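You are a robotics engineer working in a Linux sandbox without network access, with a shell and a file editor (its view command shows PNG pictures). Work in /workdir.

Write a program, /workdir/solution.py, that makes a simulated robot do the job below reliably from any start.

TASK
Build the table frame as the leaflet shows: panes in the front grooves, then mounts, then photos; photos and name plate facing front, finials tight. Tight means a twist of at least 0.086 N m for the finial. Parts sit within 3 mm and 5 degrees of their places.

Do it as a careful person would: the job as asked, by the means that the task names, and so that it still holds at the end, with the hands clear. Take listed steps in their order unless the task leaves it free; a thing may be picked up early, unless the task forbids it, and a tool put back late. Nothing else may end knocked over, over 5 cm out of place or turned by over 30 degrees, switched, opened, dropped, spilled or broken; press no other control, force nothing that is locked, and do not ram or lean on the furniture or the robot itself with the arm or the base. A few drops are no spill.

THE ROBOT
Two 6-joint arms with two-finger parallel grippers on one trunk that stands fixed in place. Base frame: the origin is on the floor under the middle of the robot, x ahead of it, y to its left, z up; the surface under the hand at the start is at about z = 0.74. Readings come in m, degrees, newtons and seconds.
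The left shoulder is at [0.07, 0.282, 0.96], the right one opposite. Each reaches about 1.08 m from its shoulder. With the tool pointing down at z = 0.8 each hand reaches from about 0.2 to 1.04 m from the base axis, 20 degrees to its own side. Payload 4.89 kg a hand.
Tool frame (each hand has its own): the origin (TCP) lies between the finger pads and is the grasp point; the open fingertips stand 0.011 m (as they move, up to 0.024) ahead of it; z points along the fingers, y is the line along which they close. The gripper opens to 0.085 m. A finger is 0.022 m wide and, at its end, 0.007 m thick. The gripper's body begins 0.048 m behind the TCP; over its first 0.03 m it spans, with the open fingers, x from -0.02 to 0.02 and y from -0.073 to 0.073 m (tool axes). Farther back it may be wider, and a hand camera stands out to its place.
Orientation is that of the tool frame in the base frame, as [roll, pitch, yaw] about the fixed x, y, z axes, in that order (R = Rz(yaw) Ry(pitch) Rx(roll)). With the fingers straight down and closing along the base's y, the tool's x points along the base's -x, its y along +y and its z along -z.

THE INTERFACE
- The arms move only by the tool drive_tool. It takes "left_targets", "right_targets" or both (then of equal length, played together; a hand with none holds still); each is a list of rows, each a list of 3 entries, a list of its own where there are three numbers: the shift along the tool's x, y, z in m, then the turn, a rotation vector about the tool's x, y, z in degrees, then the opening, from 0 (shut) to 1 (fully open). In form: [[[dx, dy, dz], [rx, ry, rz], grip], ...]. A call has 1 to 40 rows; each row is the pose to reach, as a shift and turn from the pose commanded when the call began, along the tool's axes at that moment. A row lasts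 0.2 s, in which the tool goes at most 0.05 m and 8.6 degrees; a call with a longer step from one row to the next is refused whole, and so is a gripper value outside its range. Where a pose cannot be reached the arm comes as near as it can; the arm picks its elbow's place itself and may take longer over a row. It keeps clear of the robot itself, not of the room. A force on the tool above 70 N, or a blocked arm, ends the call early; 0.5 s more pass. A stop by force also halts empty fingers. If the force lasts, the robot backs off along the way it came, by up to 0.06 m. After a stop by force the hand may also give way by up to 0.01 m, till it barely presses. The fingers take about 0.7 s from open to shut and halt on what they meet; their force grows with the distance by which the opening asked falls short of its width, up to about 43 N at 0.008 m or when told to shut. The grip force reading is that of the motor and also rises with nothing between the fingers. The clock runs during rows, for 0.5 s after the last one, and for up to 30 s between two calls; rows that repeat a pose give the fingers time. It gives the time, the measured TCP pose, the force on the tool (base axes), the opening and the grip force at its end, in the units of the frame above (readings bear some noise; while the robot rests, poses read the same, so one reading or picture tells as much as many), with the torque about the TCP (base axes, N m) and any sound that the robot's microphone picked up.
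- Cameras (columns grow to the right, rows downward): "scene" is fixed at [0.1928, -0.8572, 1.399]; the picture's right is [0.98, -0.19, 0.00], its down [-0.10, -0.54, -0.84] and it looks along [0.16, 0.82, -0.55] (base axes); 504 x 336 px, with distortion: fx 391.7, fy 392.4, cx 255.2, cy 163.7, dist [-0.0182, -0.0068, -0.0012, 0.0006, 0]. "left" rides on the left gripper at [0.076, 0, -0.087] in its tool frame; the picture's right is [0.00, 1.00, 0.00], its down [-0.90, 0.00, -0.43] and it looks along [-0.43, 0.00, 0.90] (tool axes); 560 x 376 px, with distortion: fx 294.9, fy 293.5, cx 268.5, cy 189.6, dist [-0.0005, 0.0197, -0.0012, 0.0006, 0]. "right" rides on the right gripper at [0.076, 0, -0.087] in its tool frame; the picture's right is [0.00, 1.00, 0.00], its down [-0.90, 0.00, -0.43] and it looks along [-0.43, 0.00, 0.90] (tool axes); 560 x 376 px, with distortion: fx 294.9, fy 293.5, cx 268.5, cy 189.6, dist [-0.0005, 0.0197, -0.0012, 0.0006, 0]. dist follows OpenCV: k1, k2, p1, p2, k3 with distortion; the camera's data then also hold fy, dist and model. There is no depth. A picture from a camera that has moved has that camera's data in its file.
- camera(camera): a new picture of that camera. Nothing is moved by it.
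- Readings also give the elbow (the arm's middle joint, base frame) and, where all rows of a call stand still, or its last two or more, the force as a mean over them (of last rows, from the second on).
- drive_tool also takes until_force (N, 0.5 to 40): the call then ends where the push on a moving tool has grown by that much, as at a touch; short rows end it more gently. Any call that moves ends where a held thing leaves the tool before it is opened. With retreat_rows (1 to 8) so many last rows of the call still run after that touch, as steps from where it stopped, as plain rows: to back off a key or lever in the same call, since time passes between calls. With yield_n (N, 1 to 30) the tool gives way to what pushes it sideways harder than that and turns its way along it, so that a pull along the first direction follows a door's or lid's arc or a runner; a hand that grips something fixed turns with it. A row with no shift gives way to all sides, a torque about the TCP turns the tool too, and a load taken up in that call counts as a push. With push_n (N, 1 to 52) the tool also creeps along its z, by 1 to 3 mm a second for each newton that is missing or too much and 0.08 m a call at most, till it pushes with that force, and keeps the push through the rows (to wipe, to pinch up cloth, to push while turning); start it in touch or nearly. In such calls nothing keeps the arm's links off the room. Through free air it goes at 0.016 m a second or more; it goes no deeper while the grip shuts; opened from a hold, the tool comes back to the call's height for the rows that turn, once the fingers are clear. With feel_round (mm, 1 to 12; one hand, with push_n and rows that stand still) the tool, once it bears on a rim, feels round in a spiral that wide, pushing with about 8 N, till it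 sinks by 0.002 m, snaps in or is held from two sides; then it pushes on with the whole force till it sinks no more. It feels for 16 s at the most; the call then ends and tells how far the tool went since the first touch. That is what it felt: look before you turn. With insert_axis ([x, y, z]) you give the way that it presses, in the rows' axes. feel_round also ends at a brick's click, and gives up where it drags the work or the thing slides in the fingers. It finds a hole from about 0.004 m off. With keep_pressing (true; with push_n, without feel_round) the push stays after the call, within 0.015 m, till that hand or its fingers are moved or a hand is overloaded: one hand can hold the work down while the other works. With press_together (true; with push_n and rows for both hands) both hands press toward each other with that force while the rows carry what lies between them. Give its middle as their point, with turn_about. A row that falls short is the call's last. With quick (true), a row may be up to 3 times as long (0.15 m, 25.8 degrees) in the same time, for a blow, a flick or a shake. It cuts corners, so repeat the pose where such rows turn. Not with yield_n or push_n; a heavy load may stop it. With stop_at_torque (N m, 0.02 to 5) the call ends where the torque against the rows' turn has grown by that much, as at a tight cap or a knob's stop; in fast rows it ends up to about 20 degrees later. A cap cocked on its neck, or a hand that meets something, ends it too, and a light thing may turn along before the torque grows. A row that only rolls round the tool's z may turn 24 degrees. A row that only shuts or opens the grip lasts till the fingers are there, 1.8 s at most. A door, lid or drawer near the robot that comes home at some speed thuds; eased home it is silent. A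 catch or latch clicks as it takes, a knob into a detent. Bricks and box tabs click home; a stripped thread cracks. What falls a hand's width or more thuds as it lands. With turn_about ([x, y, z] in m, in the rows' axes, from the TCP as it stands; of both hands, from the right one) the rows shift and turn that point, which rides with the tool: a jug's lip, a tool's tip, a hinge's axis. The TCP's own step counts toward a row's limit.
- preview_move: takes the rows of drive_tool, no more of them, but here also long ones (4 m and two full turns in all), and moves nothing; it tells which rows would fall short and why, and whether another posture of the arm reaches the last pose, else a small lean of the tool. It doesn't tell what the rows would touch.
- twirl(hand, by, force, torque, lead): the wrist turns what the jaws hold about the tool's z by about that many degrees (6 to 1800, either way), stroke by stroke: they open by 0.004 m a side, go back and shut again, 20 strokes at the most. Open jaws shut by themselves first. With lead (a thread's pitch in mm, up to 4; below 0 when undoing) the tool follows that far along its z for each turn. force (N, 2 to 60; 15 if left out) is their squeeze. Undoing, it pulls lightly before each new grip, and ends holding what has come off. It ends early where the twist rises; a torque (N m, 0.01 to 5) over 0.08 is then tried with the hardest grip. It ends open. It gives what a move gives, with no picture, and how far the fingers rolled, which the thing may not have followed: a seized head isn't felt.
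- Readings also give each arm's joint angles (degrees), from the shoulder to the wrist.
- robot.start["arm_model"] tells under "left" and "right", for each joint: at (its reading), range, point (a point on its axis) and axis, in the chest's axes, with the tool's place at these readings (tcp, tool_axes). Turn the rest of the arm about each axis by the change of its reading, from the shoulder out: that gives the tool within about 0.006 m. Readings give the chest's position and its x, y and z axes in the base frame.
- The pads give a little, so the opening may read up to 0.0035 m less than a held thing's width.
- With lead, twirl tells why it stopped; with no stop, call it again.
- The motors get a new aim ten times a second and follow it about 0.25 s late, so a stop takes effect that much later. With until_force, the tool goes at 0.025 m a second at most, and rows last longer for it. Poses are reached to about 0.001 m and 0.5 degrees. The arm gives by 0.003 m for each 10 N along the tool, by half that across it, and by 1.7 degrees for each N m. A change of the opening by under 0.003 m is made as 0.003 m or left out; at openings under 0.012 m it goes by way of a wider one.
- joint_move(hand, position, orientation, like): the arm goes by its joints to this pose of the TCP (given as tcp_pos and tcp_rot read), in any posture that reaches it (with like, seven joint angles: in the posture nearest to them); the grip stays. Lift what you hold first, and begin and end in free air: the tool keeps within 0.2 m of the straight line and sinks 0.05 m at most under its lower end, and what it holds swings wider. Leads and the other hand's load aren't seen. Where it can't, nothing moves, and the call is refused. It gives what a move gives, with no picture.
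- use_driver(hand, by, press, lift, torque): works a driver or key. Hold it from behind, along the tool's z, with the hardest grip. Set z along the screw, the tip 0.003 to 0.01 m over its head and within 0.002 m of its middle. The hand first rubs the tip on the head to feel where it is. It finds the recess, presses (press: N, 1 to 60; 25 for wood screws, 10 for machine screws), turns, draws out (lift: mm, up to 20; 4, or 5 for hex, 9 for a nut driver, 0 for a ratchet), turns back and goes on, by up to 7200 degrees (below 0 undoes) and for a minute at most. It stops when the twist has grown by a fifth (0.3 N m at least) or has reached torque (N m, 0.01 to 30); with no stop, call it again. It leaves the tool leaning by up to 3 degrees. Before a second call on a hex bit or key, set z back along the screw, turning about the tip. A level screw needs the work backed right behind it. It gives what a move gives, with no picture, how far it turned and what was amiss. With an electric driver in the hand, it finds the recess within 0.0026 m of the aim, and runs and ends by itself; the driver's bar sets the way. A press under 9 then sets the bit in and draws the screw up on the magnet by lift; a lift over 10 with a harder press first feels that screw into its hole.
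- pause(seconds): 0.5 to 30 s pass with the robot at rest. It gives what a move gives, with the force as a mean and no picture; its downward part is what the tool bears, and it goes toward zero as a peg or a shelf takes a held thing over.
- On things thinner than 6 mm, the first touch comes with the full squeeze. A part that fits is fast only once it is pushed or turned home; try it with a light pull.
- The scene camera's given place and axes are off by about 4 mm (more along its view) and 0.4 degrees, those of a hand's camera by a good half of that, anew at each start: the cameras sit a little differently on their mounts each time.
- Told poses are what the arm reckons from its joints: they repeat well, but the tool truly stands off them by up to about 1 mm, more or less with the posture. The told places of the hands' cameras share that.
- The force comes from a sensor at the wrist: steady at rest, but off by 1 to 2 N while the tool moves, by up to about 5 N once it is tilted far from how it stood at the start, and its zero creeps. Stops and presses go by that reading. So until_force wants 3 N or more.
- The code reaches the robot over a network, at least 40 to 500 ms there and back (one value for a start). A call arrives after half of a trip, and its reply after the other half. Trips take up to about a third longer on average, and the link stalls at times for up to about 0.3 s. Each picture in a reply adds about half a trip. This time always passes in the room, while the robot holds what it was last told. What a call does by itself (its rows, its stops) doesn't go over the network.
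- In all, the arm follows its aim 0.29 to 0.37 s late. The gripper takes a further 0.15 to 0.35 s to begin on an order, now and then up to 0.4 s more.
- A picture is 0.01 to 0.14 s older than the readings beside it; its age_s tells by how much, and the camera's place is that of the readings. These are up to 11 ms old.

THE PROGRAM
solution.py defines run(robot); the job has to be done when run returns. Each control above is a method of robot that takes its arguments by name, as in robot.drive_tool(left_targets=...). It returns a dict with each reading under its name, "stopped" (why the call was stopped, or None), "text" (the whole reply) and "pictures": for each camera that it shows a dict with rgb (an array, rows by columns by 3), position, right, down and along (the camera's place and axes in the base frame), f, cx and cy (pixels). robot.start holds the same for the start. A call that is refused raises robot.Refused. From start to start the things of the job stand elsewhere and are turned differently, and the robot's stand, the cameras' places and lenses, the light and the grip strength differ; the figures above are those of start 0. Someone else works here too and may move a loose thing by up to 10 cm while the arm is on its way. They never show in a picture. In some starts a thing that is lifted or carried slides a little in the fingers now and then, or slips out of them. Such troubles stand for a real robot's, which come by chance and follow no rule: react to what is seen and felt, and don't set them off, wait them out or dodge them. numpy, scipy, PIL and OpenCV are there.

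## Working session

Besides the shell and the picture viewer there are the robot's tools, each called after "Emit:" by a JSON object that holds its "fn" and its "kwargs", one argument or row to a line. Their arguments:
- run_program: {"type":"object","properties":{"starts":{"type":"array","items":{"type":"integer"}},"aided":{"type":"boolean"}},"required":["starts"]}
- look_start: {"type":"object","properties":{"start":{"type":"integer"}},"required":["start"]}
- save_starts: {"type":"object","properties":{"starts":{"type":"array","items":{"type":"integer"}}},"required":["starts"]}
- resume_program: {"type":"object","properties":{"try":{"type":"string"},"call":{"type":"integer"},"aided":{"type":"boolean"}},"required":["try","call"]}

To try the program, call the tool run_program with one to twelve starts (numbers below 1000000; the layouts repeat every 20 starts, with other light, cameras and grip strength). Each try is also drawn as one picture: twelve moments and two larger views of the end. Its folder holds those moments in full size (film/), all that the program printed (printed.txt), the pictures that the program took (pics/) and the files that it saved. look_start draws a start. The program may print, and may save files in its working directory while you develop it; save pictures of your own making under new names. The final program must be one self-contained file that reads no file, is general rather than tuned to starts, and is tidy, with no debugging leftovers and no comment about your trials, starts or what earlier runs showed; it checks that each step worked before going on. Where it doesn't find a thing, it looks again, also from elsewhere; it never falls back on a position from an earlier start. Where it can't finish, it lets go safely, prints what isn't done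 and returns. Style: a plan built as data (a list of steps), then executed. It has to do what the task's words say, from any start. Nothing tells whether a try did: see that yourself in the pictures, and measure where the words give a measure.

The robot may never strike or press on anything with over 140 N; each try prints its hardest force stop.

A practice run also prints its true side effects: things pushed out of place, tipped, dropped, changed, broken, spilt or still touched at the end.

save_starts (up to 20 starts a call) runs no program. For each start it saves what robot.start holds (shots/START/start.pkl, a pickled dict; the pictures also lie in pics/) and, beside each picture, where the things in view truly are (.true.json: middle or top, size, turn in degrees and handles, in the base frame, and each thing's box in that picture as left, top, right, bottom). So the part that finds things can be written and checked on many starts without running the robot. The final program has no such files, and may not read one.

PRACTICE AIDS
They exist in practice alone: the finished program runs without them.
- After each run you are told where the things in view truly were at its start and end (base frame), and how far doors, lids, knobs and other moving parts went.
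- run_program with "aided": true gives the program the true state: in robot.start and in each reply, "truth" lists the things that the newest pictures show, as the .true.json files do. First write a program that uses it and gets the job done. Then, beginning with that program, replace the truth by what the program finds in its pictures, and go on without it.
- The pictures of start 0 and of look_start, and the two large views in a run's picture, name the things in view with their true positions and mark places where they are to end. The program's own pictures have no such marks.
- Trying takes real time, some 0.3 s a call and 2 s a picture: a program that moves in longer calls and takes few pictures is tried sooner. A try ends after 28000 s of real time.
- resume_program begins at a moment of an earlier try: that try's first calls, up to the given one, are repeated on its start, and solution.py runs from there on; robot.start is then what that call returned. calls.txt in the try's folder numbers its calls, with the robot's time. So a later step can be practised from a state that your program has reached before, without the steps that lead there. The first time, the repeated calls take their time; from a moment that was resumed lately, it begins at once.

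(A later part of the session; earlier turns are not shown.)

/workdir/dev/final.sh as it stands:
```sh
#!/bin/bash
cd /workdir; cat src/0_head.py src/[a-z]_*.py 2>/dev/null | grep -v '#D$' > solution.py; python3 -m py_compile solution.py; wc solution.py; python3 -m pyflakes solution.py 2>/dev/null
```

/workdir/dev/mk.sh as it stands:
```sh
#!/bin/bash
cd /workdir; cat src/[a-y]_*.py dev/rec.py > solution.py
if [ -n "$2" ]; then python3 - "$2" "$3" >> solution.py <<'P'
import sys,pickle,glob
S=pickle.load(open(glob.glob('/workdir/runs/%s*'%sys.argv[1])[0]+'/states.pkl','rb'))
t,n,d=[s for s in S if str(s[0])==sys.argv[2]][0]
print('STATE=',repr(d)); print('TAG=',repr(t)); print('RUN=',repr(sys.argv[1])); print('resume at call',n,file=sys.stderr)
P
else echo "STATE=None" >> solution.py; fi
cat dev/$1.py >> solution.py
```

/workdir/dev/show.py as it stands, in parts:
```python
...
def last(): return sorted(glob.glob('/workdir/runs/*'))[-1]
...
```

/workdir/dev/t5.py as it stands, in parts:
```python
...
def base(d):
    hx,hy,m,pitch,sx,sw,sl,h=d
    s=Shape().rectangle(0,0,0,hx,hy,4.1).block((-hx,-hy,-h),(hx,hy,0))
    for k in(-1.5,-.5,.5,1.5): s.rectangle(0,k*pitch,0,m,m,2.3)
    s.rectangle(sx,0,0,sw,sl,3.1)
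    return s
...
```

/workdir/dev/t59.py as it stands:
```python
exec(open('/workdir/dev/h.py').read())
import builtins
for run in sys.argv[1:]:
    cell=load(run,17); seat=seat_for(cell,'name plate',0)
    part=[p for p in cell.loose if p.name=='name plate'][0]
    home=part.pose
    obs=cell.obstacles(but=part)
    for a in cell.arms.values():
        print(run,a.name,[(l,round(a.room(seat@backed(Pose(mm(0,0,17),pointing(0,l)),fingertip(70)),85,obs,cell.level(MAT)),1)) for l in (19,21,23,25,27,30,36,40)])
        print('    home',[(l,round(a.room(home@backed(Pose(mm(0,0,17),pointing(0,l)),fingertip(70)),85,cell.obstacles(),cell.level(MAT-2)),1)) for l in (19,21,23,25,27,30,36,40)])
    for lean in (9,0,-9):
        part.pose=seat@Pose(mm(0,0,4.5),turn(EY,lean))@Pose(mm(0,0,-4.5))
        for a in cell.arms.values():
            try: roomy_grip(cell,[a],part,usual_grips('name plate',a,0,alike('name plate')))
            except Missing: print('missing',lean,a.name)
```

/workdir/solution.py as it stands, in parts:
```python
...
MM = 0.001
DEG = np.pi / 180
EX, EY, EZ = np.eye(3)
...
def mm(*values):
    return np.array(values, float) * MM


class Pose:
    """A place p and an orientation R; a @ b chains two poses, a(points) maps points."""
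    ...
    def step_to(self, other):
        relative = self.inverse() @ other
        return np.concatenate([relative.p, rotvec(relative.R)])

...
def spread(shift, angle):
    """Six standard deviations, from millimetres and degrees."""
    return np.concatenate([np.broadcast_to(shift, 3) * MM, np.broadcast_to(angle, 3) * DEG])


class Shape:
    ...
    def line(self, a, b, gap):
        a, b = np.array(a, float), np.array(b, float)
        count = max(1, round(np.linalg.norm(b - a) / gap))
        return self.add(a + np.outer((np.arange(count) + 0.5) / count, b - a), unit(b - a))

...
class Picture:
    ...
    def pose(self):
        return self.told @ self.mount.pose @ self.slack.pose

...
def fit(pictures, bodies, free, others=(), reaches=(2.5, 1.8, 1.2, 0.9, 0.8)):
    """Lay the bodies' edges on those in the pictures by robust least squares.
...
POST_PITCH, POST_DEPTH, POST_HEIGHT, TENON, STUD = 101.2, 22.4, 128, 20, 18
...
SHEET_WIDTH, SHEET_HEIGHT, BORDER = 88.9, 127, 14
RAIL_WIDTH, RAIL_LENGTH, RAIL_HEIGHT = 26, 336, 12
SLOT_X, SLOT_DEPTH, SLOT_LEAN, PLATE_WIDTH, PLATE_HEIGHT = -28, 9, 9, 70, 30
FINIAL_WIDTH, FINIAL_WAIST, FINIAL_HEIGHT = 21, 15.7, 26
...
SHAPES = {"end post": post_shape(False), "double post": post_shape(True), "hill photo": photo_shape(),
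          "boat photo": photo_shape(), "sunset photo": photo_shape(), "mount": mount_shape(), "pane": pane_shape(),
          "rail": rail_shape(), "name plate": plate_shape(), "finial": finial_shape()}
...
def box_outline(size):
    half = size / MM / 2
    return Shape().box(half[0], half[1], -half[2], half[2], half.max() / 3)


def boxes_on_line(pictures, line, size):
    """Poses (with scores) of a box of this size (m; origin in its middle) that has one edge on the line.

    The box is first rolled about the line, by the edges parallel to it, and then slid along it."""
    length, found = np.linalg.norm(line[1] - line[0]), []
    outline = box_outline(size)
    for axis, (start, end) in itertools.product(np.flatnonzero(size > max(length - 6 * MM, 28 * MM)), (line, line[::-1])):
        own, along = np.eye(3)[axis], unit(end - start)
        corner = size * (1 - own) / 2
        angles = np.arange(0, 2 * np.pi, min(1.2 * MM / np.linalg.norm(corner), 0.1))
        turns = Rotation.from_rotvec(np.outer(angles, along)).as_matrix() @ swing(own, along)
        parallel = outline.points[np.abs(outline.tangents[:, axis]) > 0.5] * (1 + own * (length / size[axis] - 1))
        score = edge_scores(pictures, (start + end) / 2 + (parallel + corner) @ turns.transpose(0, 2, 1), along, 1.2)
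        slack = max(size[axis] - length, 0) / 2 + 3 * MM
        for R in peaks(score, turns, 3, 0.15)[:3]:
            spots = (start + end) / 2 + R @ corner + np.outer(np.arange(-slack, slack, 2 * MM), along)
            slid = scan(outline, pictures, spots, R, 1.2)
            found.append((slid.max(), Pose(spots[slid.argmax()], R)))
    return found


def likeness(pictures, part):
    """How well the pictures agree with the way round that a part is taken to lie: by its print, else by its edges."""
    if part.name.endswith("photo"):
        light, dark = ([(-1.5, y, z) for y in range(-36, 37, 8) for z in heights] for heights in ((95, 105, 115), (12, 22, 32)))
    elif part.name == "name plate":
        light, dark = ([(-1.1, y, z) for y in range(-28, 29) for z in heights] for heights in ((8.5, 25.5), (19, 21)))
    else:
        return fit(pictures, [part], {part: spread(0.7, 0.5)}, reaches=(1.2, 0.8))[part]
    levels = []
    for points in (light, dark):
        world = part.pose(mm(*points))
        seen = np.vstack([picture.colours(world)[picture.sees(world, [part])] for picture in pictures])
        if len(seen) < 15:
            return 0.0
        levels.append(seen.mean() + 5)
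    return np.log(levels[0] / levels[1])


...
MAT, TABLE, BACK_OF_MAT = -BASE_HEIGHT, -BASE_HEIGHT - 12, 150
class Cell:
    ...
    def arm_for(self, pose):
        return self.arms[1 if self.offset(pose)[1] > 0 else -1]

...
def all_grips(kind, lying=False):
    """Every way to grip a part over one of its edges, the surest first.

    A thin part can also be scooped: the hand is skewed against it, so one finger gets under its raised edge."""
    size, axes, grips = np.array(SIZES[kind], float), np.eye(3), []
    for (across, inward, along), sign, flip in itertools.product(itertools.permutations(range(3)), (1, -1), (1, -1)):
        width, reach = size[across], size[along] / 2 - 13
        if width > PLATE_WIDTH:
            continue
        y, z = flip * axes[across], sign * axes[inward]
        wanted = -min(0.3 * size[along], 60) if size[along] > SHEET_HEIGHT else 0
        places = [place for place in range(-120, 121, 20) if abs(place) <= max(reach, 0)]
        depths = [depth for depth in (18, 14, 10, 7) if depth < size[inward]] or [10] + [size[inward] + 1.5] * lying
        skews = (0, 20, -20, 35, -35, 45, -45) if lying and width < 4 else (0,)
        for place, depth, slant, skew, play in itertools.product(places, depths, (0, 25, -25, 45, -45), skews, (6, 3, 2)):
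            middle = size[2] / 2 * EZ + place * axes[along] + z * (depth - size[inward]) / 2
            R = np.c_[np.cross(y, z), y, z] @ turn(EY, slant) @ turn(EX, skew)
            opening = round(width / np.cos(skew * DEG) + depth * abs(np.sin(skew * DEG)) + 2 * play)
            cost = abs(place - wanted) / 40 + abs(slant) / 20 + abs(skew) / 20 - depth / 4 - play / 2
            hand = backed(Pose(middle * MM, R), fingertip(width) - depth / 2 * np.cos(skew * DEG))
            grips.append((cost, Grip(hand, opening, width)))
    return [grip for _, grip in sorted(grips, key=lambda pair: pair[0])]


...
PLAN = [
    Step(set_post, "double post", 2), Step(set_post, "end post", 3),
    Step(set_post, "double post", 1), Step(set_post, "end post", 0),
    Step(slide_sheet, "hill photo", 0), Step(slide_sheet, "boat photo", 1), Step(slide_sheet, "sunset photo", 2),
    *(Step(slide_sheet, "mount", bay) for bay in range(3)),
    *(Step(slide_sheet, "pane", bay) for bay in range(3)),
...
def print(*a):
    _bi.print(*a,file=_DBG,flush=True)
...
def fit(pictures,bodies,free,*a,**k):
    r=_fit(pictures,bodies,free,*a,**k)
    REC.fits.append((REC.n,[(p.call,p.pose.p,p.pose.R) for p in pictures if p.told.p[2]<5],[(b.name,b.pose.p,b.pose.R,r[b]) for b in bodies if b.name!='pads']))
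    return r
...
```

View /workdir/v/a.png

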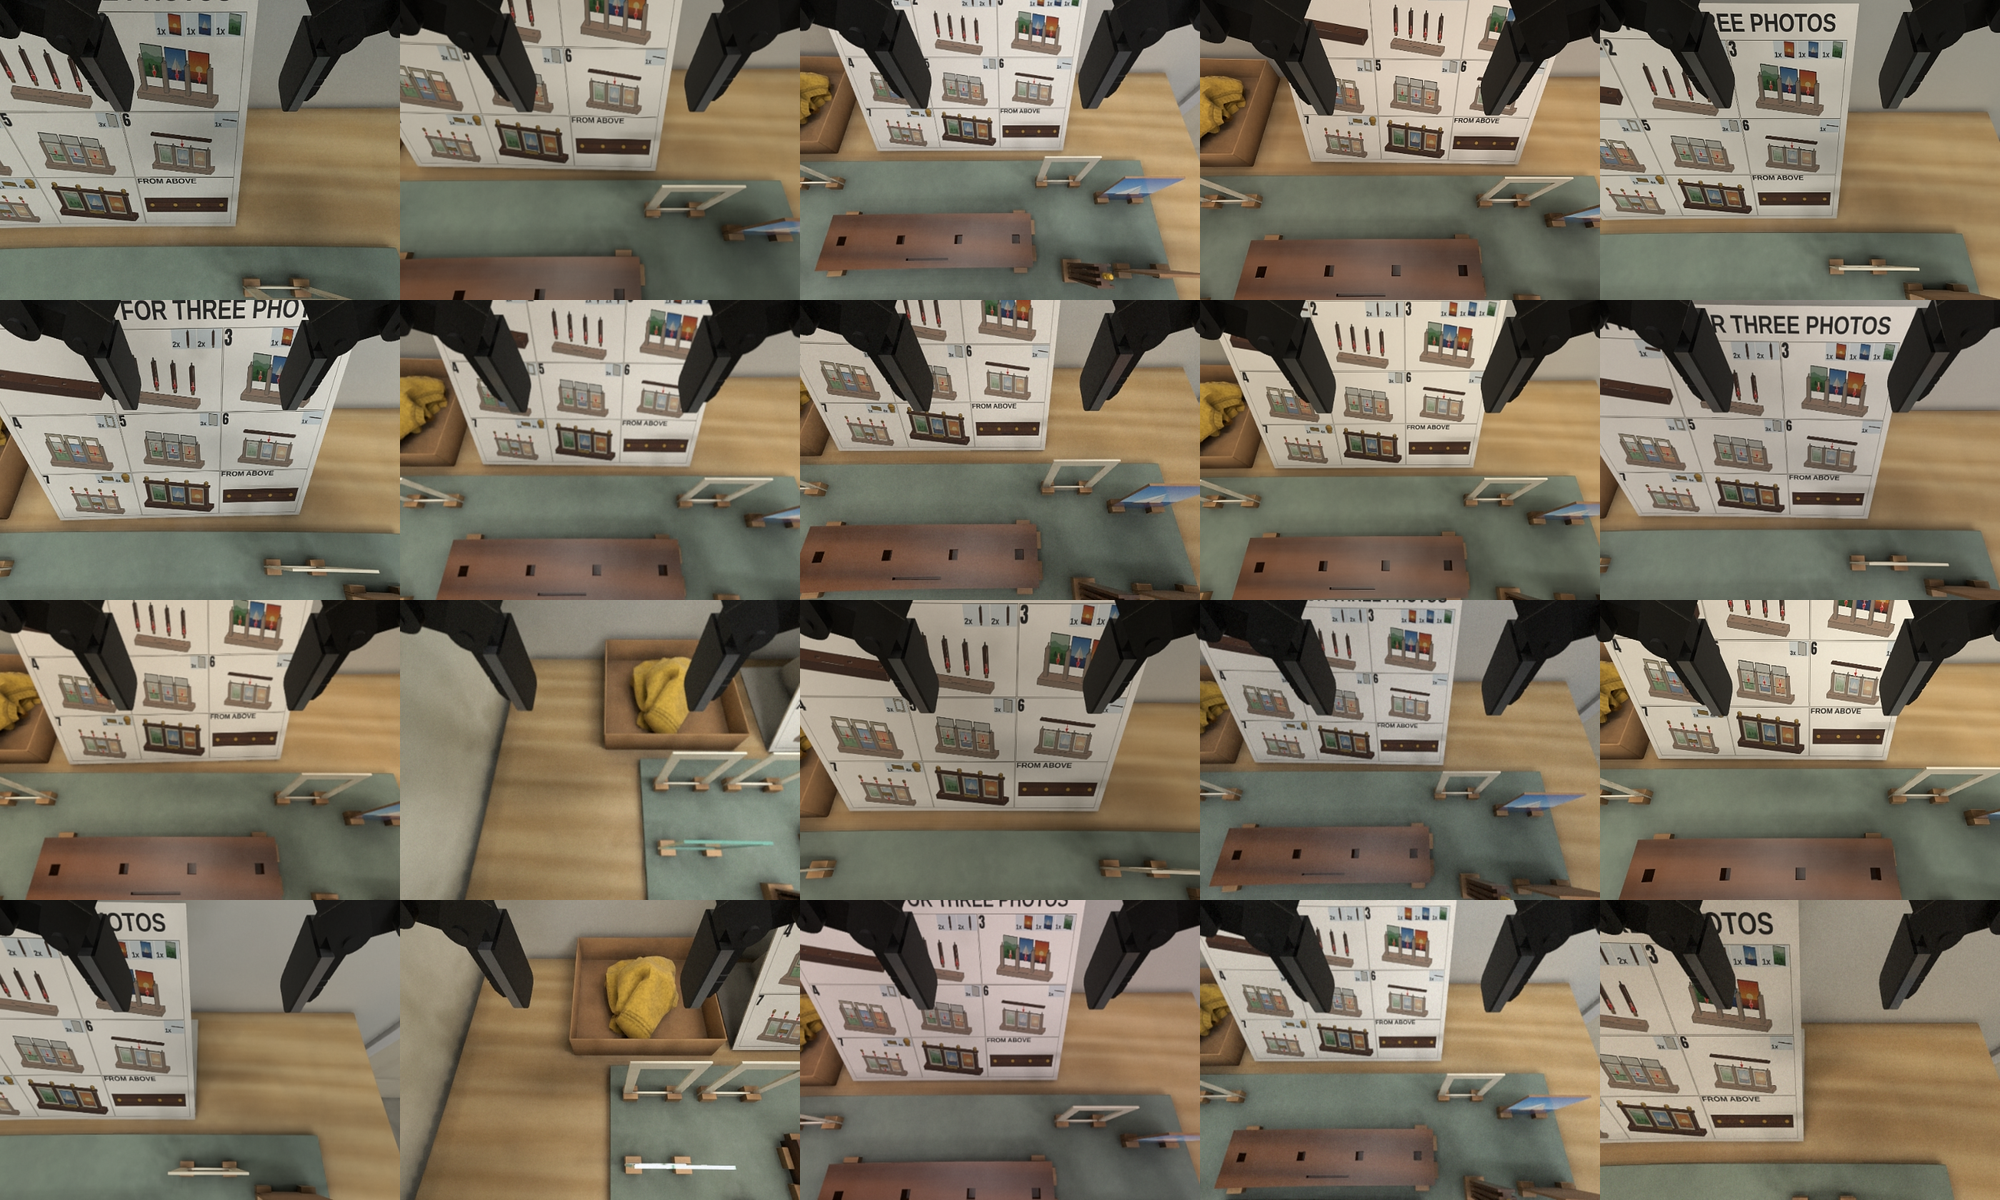

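```bash
cd /workdir && cat > src/0_head.py <<'P'
"""Build the table frame for three photos, in the leaflet's order: posts, photos (back grooves), mounts
(middle grooves), panes (front grooves), top rail, finials and name plate.

The hand cameras find the base and the parts by laying edge models of them on the pictures. One hand carries a
part while the other watches it; it is felt into its seat, let go and checked there. A part that slips or is
moved is looked for again, picked up as it lies and passed from hand to hand till it is the right way round.
The steps are the list PLAN at the end of the file.
"""
P
bash dev/final.sh; awk 'length>120{print FNR": "length": "$0}' solution.py; python3 - <<'P'
import ast,collections,re
src=open('/workdir/solution.py').read(); t=ast.parse(src)
defs=[]
for n in ast.walk(t):
    if isinstance(n,(ast.FunctionDef,ast.ClassDef)): defs.append(n.name)
for n in t.body:
    if isinstance(n,ast.Assign):
        for x in ast.walk(n.targets[0]):
            if isinstance(x,ast.Name): defs.append(x.id)
    if isinstance(n,(ast.Import,ast.ImportFrom)): defs+=[a.asname or a.name for a in n.names]
uses=collections.Counter()
for n in ast.walk(t):
    if isinstance(n,ast.Name) and isinstance(n.ctx,ast.Load): uses[n.id]+=1
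    if isinstance(n,ast.Attribute) and isinstance(n.ctx,ast.Load): uses[n.attr]+=1
print('unused',[d for d in defs if not uses[d]])
for f in ast.walk(t):
    if isinstance(f,ast.FunctionDef):
        st={x.id for x in ast.walk(f) if isinstance(x,ast.Name) and isinstance(x.ctx,ast.Store)}|{a.arg for a in f.args.args}
        ld={x.id for x in ast.walk(f) if isinstance(x,ast.Name) and isinstance(x.ctx,ast.Load)}
        u=st-ld-{'_','self'}
        if u: print(f.name,u)
import builtins
alln=set(defs)|set(dir(builtins))|{x.id for x in ast.walk(t) if isinstance(x,ast.Name) and isinstance(x.ctx,ast.Store)}|{a.arg for x in ast.walk(t) if isinstance(x,ast.arguments) for a in x.args+[x.vararg,x.kwarg] if a}|{'trouble'}
print('undefined',{x.id for x in ast.walk(t) if isinstance(x,ast.Name)}-alln)
P
```

```text
  2104  12753 101976 solution.py
555: 127: SIZES = {kind: (POST_DEPTH, 20, POST_HEIGHT) if kind.endswith("post") else (2.6, SHEET_WIDTH, SHEET_HEIGHT) for kind in SHAPES}
1075: 122:     for axis, (start, end) in itertools.product(np.flatnonzero(size > max(length - 6 * MM, 28 * MM)), (line, line[::-1])):
1093: 128:         light, dark = ([(-1.5, y, z) for y in range(-36, 37, 8) for z in heights] for heights in ((95, 105, 115), (12, 22, 32)))
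1131: 126:         own = ~((cdist(pixels, theirs) < 5) & (np.abs(across) < 1.3) & (np.abs(normals @ their_normals.T) > 0.95)).any(axis=1)
1165: 124:             best = max(parts, key=lambda part: fit(pictures, [part], {part: spread(3, 3)}, known, (2.5, 1.5, 1, 0.8))[part])
1226: 121:         wall = self.base.pose(np.mgrid[BACK_OF_MAT + 15:BACK_OF_MAT + 16, -500:501:12, MAT:130:12].reshape(3, -1).T * MM)
1325: 121:         """Look all round the place where a part was last. If found, it joins the loose parts; returns whether it was."""
1335: 125:             part.pose = min((found.pose @ way for way in ways), key=lambda pose: np.linalg.norm(part.pose.step_to(pose)[3:]))
1693: 122:         for place, depth, slant, skew, play in itertools.product(places, depths, (0, 25, -25, 45, -45), skews, (6, 3, 2)):
1715: 126:         tips = Pose((SHEET_HEIGHT / 2 * EZ + side * distance * y + along + z) * MM, np.c_[np.cross(flip * y, z), flip * y, z])
1747: 125:             cost = gap + 10 * max(abs(contact - aside) - opening / 2, 0) - opening / 2 + 20 * (arm is not cell.arm_for(hand))
1753: 121:     """Wedge a flat sheet, too wide for the fingers, against something fixed and walk its near edge up till it stands."""
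1867: 124:     heading, height = np.arctan2(axis[1], axis[0]) / DEG, np.interp(abs(axis[2]), (0, 1), (FINIAL_WIDTH, FINIAL_HEIGHT)) / 2
unused ['run', '__matmul__', '__call__']
edges {'eye'}
undefined set()
```

```bash
cd /workdir && cat > /tmp/e2.py <<'P'
import glob,os
def sub(a,b):
    fs=[f for f in glob.glob('/workdir/src/*.py') if a in open(f).read()]
    assert len(fs)==1,(a,fs); s=open(fs[0]).read(); assert s.count(a)==1,a; open(fs[0],'w').write(s.replace(a,b))
sub('''SIZES = {kind: (POST_DEPTH, 20, POST_HEIGHT) if kind.endswith("post") else (2.6, SHEET_WIDTH, SHEET_HEIGHT) for kind in SHAPES}
SIZES.update({"rail": (RAIL_WIDTH, RAIL_LENGTH, RAIL_HEIGHT), "name plate": (2, PLATE_WIDTH, PLATE_HEIGHT),
              "finial": (FINIAL_WIDTH, FINIAL_WIDTH, 0)})''',
'''POST_SIZE, SHEET_SIZE = (POST_DEPTH, 20, POST_HEIGHT), (2.6, SHEET_WIDTH, SHEET_HEIGHT)
SIZES = {"end post": POST_SIZE, "double post": POST_SIZE, "hill photo": SHEET_SIZE, "boat photo": SHEET_SIZE,
         "sunset photo": SHEET_SIZE, "mount": SHEET_SIZE, "pane": SHEET_SIZE,
         "rail": (RAIL_WIDTH, RAIL_LENGTH, RAIL_HEIGHT), "name plate": (2, PLATE_WIDTH, PLATE_HEIGHT),
         "finial": (FINIAL_WIDTH, FINIAL_WIDTH, 0)}''')
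sub('''    outline = box_outline(size)
    for axis, (start, end) in itertools.product(np.flatnonzero(size > max(length - 6 * MM, 28 * MM)), (line, line[::-1])):''',
'''    outline, long_axes = box_outline(size), np.flatnonzero(size > max(length - 6 * MM, 28 * MM))
    for axis, (start, end) in itertools.product(long_axes, (line, line[::-1])):''')
sub('''        light, dark = ([(-1.5, y, z) for y in range(-36, 37, 8) for z in heights] for heights in ((95, 105, 115), (12, 22, 32)))
    elif part.name == "name plate":
        light, dark = ([(-1.1, y, z) for y in range(-28, 29) for z in heights] for heights in ((8.5, 25.5), (19, 21)))
''','''        face, across, light, dark = -1.5, range(-36, 37, 8), (95, 105, 115), (12, 22, 32)
    elif part.name == "name plate":
        face, across, light, dark = -1.1, range(-28, 29), (8.5, 25.5), (19, 21)
''')
sub('''    for points in (light, dark):
        world = part.pose(mm(*points))
''','''    for heights in (light, dark):
        world = part.pose(mm(*((face, y, z) for y in across for z in heights)))
''')
sub('''        own = ~((cdist(pixels, theirs) < 5) & (np.abs(across) < 1.3) & (np.abs(normals @ their_normals.T) > 0.95)).any(axis=1)
''','''        parallel = np.abs(normals @ their_normals.T) > 0.95
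        own = ~(parallel & (np.abs(across) < 1.3) & (cdist(pixels, theirs) < 5)).any(axis=1)
''')
sub('''            best = max(parts, key=lambda part: fit(pictures, [part], {part: spread(3, 3)}, known, (2.5, 1.5, 1, 0.8))[part])
''','''            shares = [fit(pictures, [part], {part: spread(3, 3)}, known, (2.5, 1.5, 1, 0.8))[part] for part in parts]
            best = parts[np.argmax(shares)]
''')
sub('''        wall = self.base.pose(np.mgrid[BACK_OF_MAT + 15:BACK_OF_MAT + 16, -500:501:12, MAT:130:12].reshape(3, -1).T * MM)
        return cKDTree(np.vstack([wall] + [body.bulk for body in self.known if body is not but]))''',
'''        wall = mm(*((BACK_OF_MAT + 15, y, z) for y in range(-500, 501, 12) for z in range(MAT, 130, 12)))
        return cKDTree(np.vstack([self.base.pose(wall)] + [body.bulk for body in self.known if body is not but]))''')
sub('''Look all round the place where a part was last. If found, it joins the loose parts; returns whether it was.''','''Look all round the place where a part was last. Returns whether it was found; it is then a loose part.''')
sub('''            part.pose = min((found.pose @ way for way in ways), key=lambda pose: np.linalg.norm(part.pose.step_to(pose)[3:]))
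''','''            turns = [np.linalg.norm(part.pose.step_to(found.pose @ way)[3:]) for way in ways]
            part.pose = found.pose @ ways[np.argmin(turns)]
''')
sub('''        for place, depth, slant, skew, play in itertools.product(places, depths, (0, 25, -25, 45, -45), skews, (6, 3, 2)):''',
'''        for place, depth, slant, skew, play in itertools.product(places, depths, slants, skews, (6, 3, 2)):''')
sub('''    size, axes, grips = np.array(SIZES[kind], float), np.eye(3), []
''','''    size, axes, slants, grips = np.array(SIZES[kind], float), np.eye(3), (0, 25, -25, 45, -45), []
''')
sub('''        tips = Pose((SHEET_HEIGHT / 2 * EZ + side * distance * y + along + z) * MM, np.c_[np.cross(flip * y, z), flip * y, z])
''','''        place = SHEET_HEIGHT / 2 * EZ + side * distance * y + along + z
        tips = Pose(place * MM, np.c_[np.cross(flip * y, z), flip * y, z])
''')
sub('''            cost = gap + 10 * max(abs(contact - aside) - opening / 2, 0) - opening / 2 + 20 * (arm is not cell.arm_for(hand))
''','''            lopsided = max(abs(contact - aside) - opening / 2, 0)
            cost = gap + 10 * lopsided - opening / 2 + 20 * (arm is not cell.arm_for(hand))
''')
sub('''Wedge a flat sheet, too wide for the fingers, against something fixed and walk its near edge up till it stands.''','''Wedge a flat sheet, too wide for the fingers, against something fixed and walk its edge up till it stands.''')
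sub('''    heading, height = np.arctan2(axis[1], axis[0]) / DEG, np.interp(abs(axis[2]), (0, 1), (FINIAL_WIDTH, FINIAL_HEIGHT)) / 2
''','''    heading = np.arctan2(axis[1], axis[0]) / DEG
    height = np.interp(abs(axis[2]), (0, 1), (FINIAL_WIDTH, FINIAL_HEIGHT)) / 2
''')
P
python3 /tmp/e2.py && bash dev/final.sh; awk 'length>120{print FNR": "length": "$0}' solution.py; rm -rf dev/src_v6; cp -r src dev/src_v6; python3 dev/t59.py 023_start208 | cut -c1-150; cat dev/t47.py
```

```text
  2112  12783 102252 solution.py
023_start208 left [(19, np.float64(-2.1)), (21, np.float64(0.0)), (23, np.float64(2.7)), (25, np.float64(6.3)), (27, np.float64(8.1)), (30, np.float64
    home [(19, np.float64(7.5)), (21, np.float64(7.5)), (23, np.float64(7.5)), (25, np.float64(7.5)), (27, np.float64(7.5)), (30, np.float64(7.5)), (3
023_start208 right [(19, np.float64(-2.1)), (21, np.float64(0.0)), (23, np.float64(2.7)), (25, np.float64(6.3)), (27, np.float64(8.1)), (30, np.float6
    home [(19, np.float64(7.5)), (21, np.float64(7.5)), (23, np.float64(7.5)), (25, np.float64(7.5)), (27, np.float64(7.5)), (30, np.float64(7.5)), (3
  room 3.0 left [ -9.79   0.    31.48   0.   144.     0.  ] (85, 70) [ 0.45 -0.   -0.89]
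  room 3.0 right [ -9.79   0.    31.48   0.   144.     0.  ] (85, 70) [ 0.45 -0.   -0.89]
  room 3.0 left [ -7.56   0.    31.84   0.   153.     0.  ] (85, 70) [ 0.45 -0.   -0.89]
  room 3.0 right [ -7.56   0.    31.84   0.   153.     0.  ] (85, 70) [ 0.45 -0.   -0.89]
  room 3.0 left [ -7.56   0.    31.84   0.   153.     0.  ] (85, 70) [ 0.59 -0.   -0.81]
  room 3.0 right [ -7.56   0.    31.84   0.   153.     0.  ] (85, 70) [ 0.59 -0.   -0.81]
# benchmark of locate alone on stray parts
exec(open('/workdir/dev/h.py').read())
import re,ast,builtins,time
C=[('014_start16',67,(-29,-81,10)),('014_start16',150,(-104,-180,-6)),('014_start16',275,(-74,-222,-10)),('014_start16',444,(34,-236,-11)),('014_start16',521,(-36,92,10)),('014_start16',673,(-51,4,-7)),('014_start16',738,(-26,386,-29)),
('014_start17',67,(-26,-163,83)),('014_start17',413,(98,-345,14)),('014_start17',521,(-42,124,4)),
('014_start18',67,(-18,-138,83)),('014_start18',183,(-233,-239,-2)),('014_start18',237,(-75,489,-32)),('014_start18',388,(18,-341,8)),('014_start18',550,(133,-261,-29)),
('014_start19',162,(-160,-245,63)),('014_start19',255,(-11,158,77)),('014_start19',342,(-13,-224,32)),('014_start19',499,(120,-251,-19)),('014_start19',631,(-48,274,-11)),
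('014_start2',103,(1,-92,10)),('014_start2',311,(112,178,-11)),('014_start2',516,(23,-285,-19)),('014_start2',710,(130,-113,-29)),('014_start2',787,(-46,102,21)),
('015_start100',574,(-150,3,-23)),('015_start102',1061,(-14,578,-41)),('015_start104',431,(-75,35,-24)),('015_start104',804,(-72,-37,-14)),('015_start108',621,(-55,2,-29)),
('018_start127',269,'?'),('022_start140',310,'?'),('022_start140',394,'?'),('022_start140',2433,'?'),('022_start142',287,'?'),('022_start142',376,'?'),('022_start142',681,'?'),('022_start143',88,'?'),('022_start143',108,'?'),('022_start143',1332,'?'),
('022_start141',220,None),('022_start141',244,None),('022_start141',266,None),('022_start141',298,None),('022_start141',331,None),('022_start141',443,None),('022_start141',568,None)]
def case(run,n,cache={}):
    log,files,S,dbg=rundata(run)
    kind,calls=next((m.group(1),c) for m in re.finditer(r"VIEWS '([a-z ]+)' (\[.*\])",dbg) for c in [ast.literal_eval(m.group(2))] if c and c[0]>n)
    cell=load(run,'seek%d'%n)
    if run not in cache: cache.clear(); cache[run]=first(cell)
    cell.first_pictures=cache[run]
    P=[pic(cell,c) for c in calls]
    fit(P, cell.frame + cell.loose, {p.slack: spread(0.5, 0.05) for p in P})
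    if cell.fallen: x,y,_=cell.offset(Pose(cell.fallen[0].middle))
    else: x,y=cell.offset(Pose(P[0].pose.p))[:2]
    return cell,kind,P,x,y
if __name__=='__main__':
  for i in eval(sys.argv[1]):
    if i>=len(C): break
    run,n,T=C[i]; cell,kind,P,x,y=case(run,n)
    out=[]; print=lambda *a: out.append(' '.join(str(x) for x in a))
    t=time.time(); part=cell.find_stray(kind,P,x,y); print=builtins.print
    m=part and cell.offset(Pose(part.middle)).round().astype(int).tolist()
    v='?' if T=='?' else ('OK' if not part else 'GHOST') if T is None else 'MISS' if not part else 'OK' if np.linalg.norm(np.subtract(m,T))<3.5 else 'BAD'
    print(i,run[4:],n,kind,v,m,T if v in('BAD','MISS') else '',[re.search(r'\[.*?\]',o).group(0) for o in out if 'locate' in o][-1:],round(time.time()-t),flush=True)
```

```bash
cd /workdir && python3 dev/t47.py "[0,3,6,25,27,29]" && bash dev/mk.sh e10 && python3 -m py_compile solution.py
```

```text
0 start16 67 double post OK [-29, -80, 8]  ['[0.92 0.91 0.84 0.81 0.78 0.75]'] 74
3 start16 444 mount OK [34, -236, -10]  ['[1.39 1.07 0.97 0.87 0.79 0.79]'] 18
6 start16 738 name plate OK [-26, 386, -29]  ['[1.66 1.36 1.07 1.02 1.02 1.01]'] 11
25 start100 574 name plate OK [-150, 3, -22]  ['[1.46 1.45 1.01 1.01 0.97 0.92]'] 32
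27 start104 431 rail MISS None (-75, 35, -24) ['[0.63 0.56 0.55 0.55 0.54 0.54]'] 45
29 start108 621 name plate OK [-55, 2, -29]  ['[ 1.33  0.84  0.73  0.67  0.62 -0.16]'] 31
```

```bash
cd /workdir && cat dev/replay.py | head -20; grep -n "VIEWS 'rail'" -B6 -A6 runs/015_start104/dbg.txt | cut -c1-200 | head -80
```

```text
import sys; sys.path.insert(0,'/workdir/dev')
import pickle,glob,os,time,json
for _f in sorted(glob.glob('/workdir/src/[a-y]_*.py')):
    exec(compile(open(_f).read(),_f,'exec'))
np.set_printoptions(precision=2, suppress=True, linewidth=170)
def st(s): return np.concatenate([s[:3]*1000,s[3:]/DEG])
def pp(P): return np.concatenate([P.p*1000,rotvec(P.R)/DEG])
class _C: pass
def loadlog(folder):
    """returns log, list of pictures (with .arm, .call, .tool, .truth), cell"""
    folder=glob.glob('/workdir/runs/%s'%folder)[0]
    log=pickle.load(open(folder+'/log.pkl','rb'))
    files=[f for f in sorted(glob.glob(folder+'/pics/*.png'),key=lambda f:int(os.path.basename(f).split('_')[0])) if not os.path.basename(f).startswith('000')]
    files=files[len(files)-sum(l[0]=='camera' for l in log):]
    cell=_C(); cell.readings=log[0][2]; cell.robot=_C(); cell.arms={1:Arm(cell,'left'),-1:Arm(cell,'right')}
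    pics=[]; k=0
    for i,(name,kw,o) in enumerate(log):
        if name=='camera':
            h=kw['camera']; f=files[k]; k+=1; assert h in f,(h,f)
            if h=='scene': continue
123-STEP 13 rail 0 [7] 378
124-  inspect rail 0.82 [-77.02  36.93 -29.86] [-0.03 -0.3   0.09  0.   -0.   -0.02]
125-  room 3.0 left [ -3.71   0.    29.85 123.13 123.13   8.61] (36, 26) [ 0.14  0.01 -0.99]
126-  take rail 26.4 [-0.86 -0.16  0.06 -0.2   0.2  -0.02] [0.3 0.8 0.3] 31.6
127-  DROP rail [-85.21  37.06  29.68]
128-rail 1: dropped
129:  VIEWS 'rail' [394, 396, 398, 400, 402, 404, 407, 409, 411, 413, 415, 417]
130-  guess 0.86 [-4.11  0.81 -0.46 -0.02 -1.92 -0.58]
131-  sought rail [-81.18  37.47 -30.31] [ 0.05 -1.92  3.27] True
132-  room 3.0 left [ -1.86   0.    28.31 125.24 125.24   4.37] (36, 26) [ 0.1   0.01 -0.99]
133-  take rail 26.4 [ 0.16  2.57  0.27 -0.08  0.02 -0.13] [-0.5  1.1 -0.3] 31.8
134-  gripped 423
135-  lifted 425 26.4 [ 0.3  1.3 -1.3] [  0.16  10.71 -79.21  -0.08   0.02  -0.13]
136-     #426 drive l t=899 [ 380.4  -12.6 1016.2] [173.9, 0.0, 93.4] F [0.2, 1.0, 0.4] w 0.0 heard: thud | stopped in row 5 (left hand): the held thing left the tool
137-rail 1: the rail slipped out of the fingers
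138:  VIEWS 'rail' [433, 435, 437, 439, 441, 443, 446, 448, 450, 452, 454, 456]
139-  guess 0.87 [ 1.63 -1.47 -0.32  0.06 -0.4  -0.39]
140-  sought rail [-75.3   35.58 -30.18] [ 0.08 -0.4   3.46] False
141-  inspect rail 0.81 [-75.25  35.12 -29.95] [ 0.02 -0.46  0.23  0.   -0.   -0.02]
142-  room 3.0 left [ -5.54  15.    31.25 120.95 120.95  12.71] (36, 26) [ 0.21  0.01 -0.98]
143-  take rail 0.0 [-1.24  0.11 -5.13  0.1  -0.39  0.06] [-3.  -0.1 12.9] 23.1
144-rail 1: the fingers did not get hold of the rail
145:  VIEWS 'rail' [471, 473, 475, 477, 479, 481, 484, 486, 488, 490, 492, 494]
146-  guess 0.3 [ 0.19 -0.1  23.9   0.04 -0.52  0.01]
147-  locate rail 80 [0.91 0.9  0.9  0.87 0.87 0.84] [ 461.1   -98.38  929.26    0.25 -104.95   -0.09]
148-  found [('finial', 0.72, -172, 94, 89), ('finial', 0.66, -155, 204, 90), ('finial', 0.65, -163, -80, 0), ('finial', 0.64, -163, -140, 0), ('rail', 0.89, -67, 36, 0), ('name p', 0.73, -163, 0, 0)]
149-  inspect rail 0.86 [-66.73  35.59 -29.66] [-0.07 -0.16  0.37  0.   -0.   -0.  ]
150-  GAVE UP the rail lies where the fingers cannot get at it
151-STEP 14 finial 1 [None] 518
```

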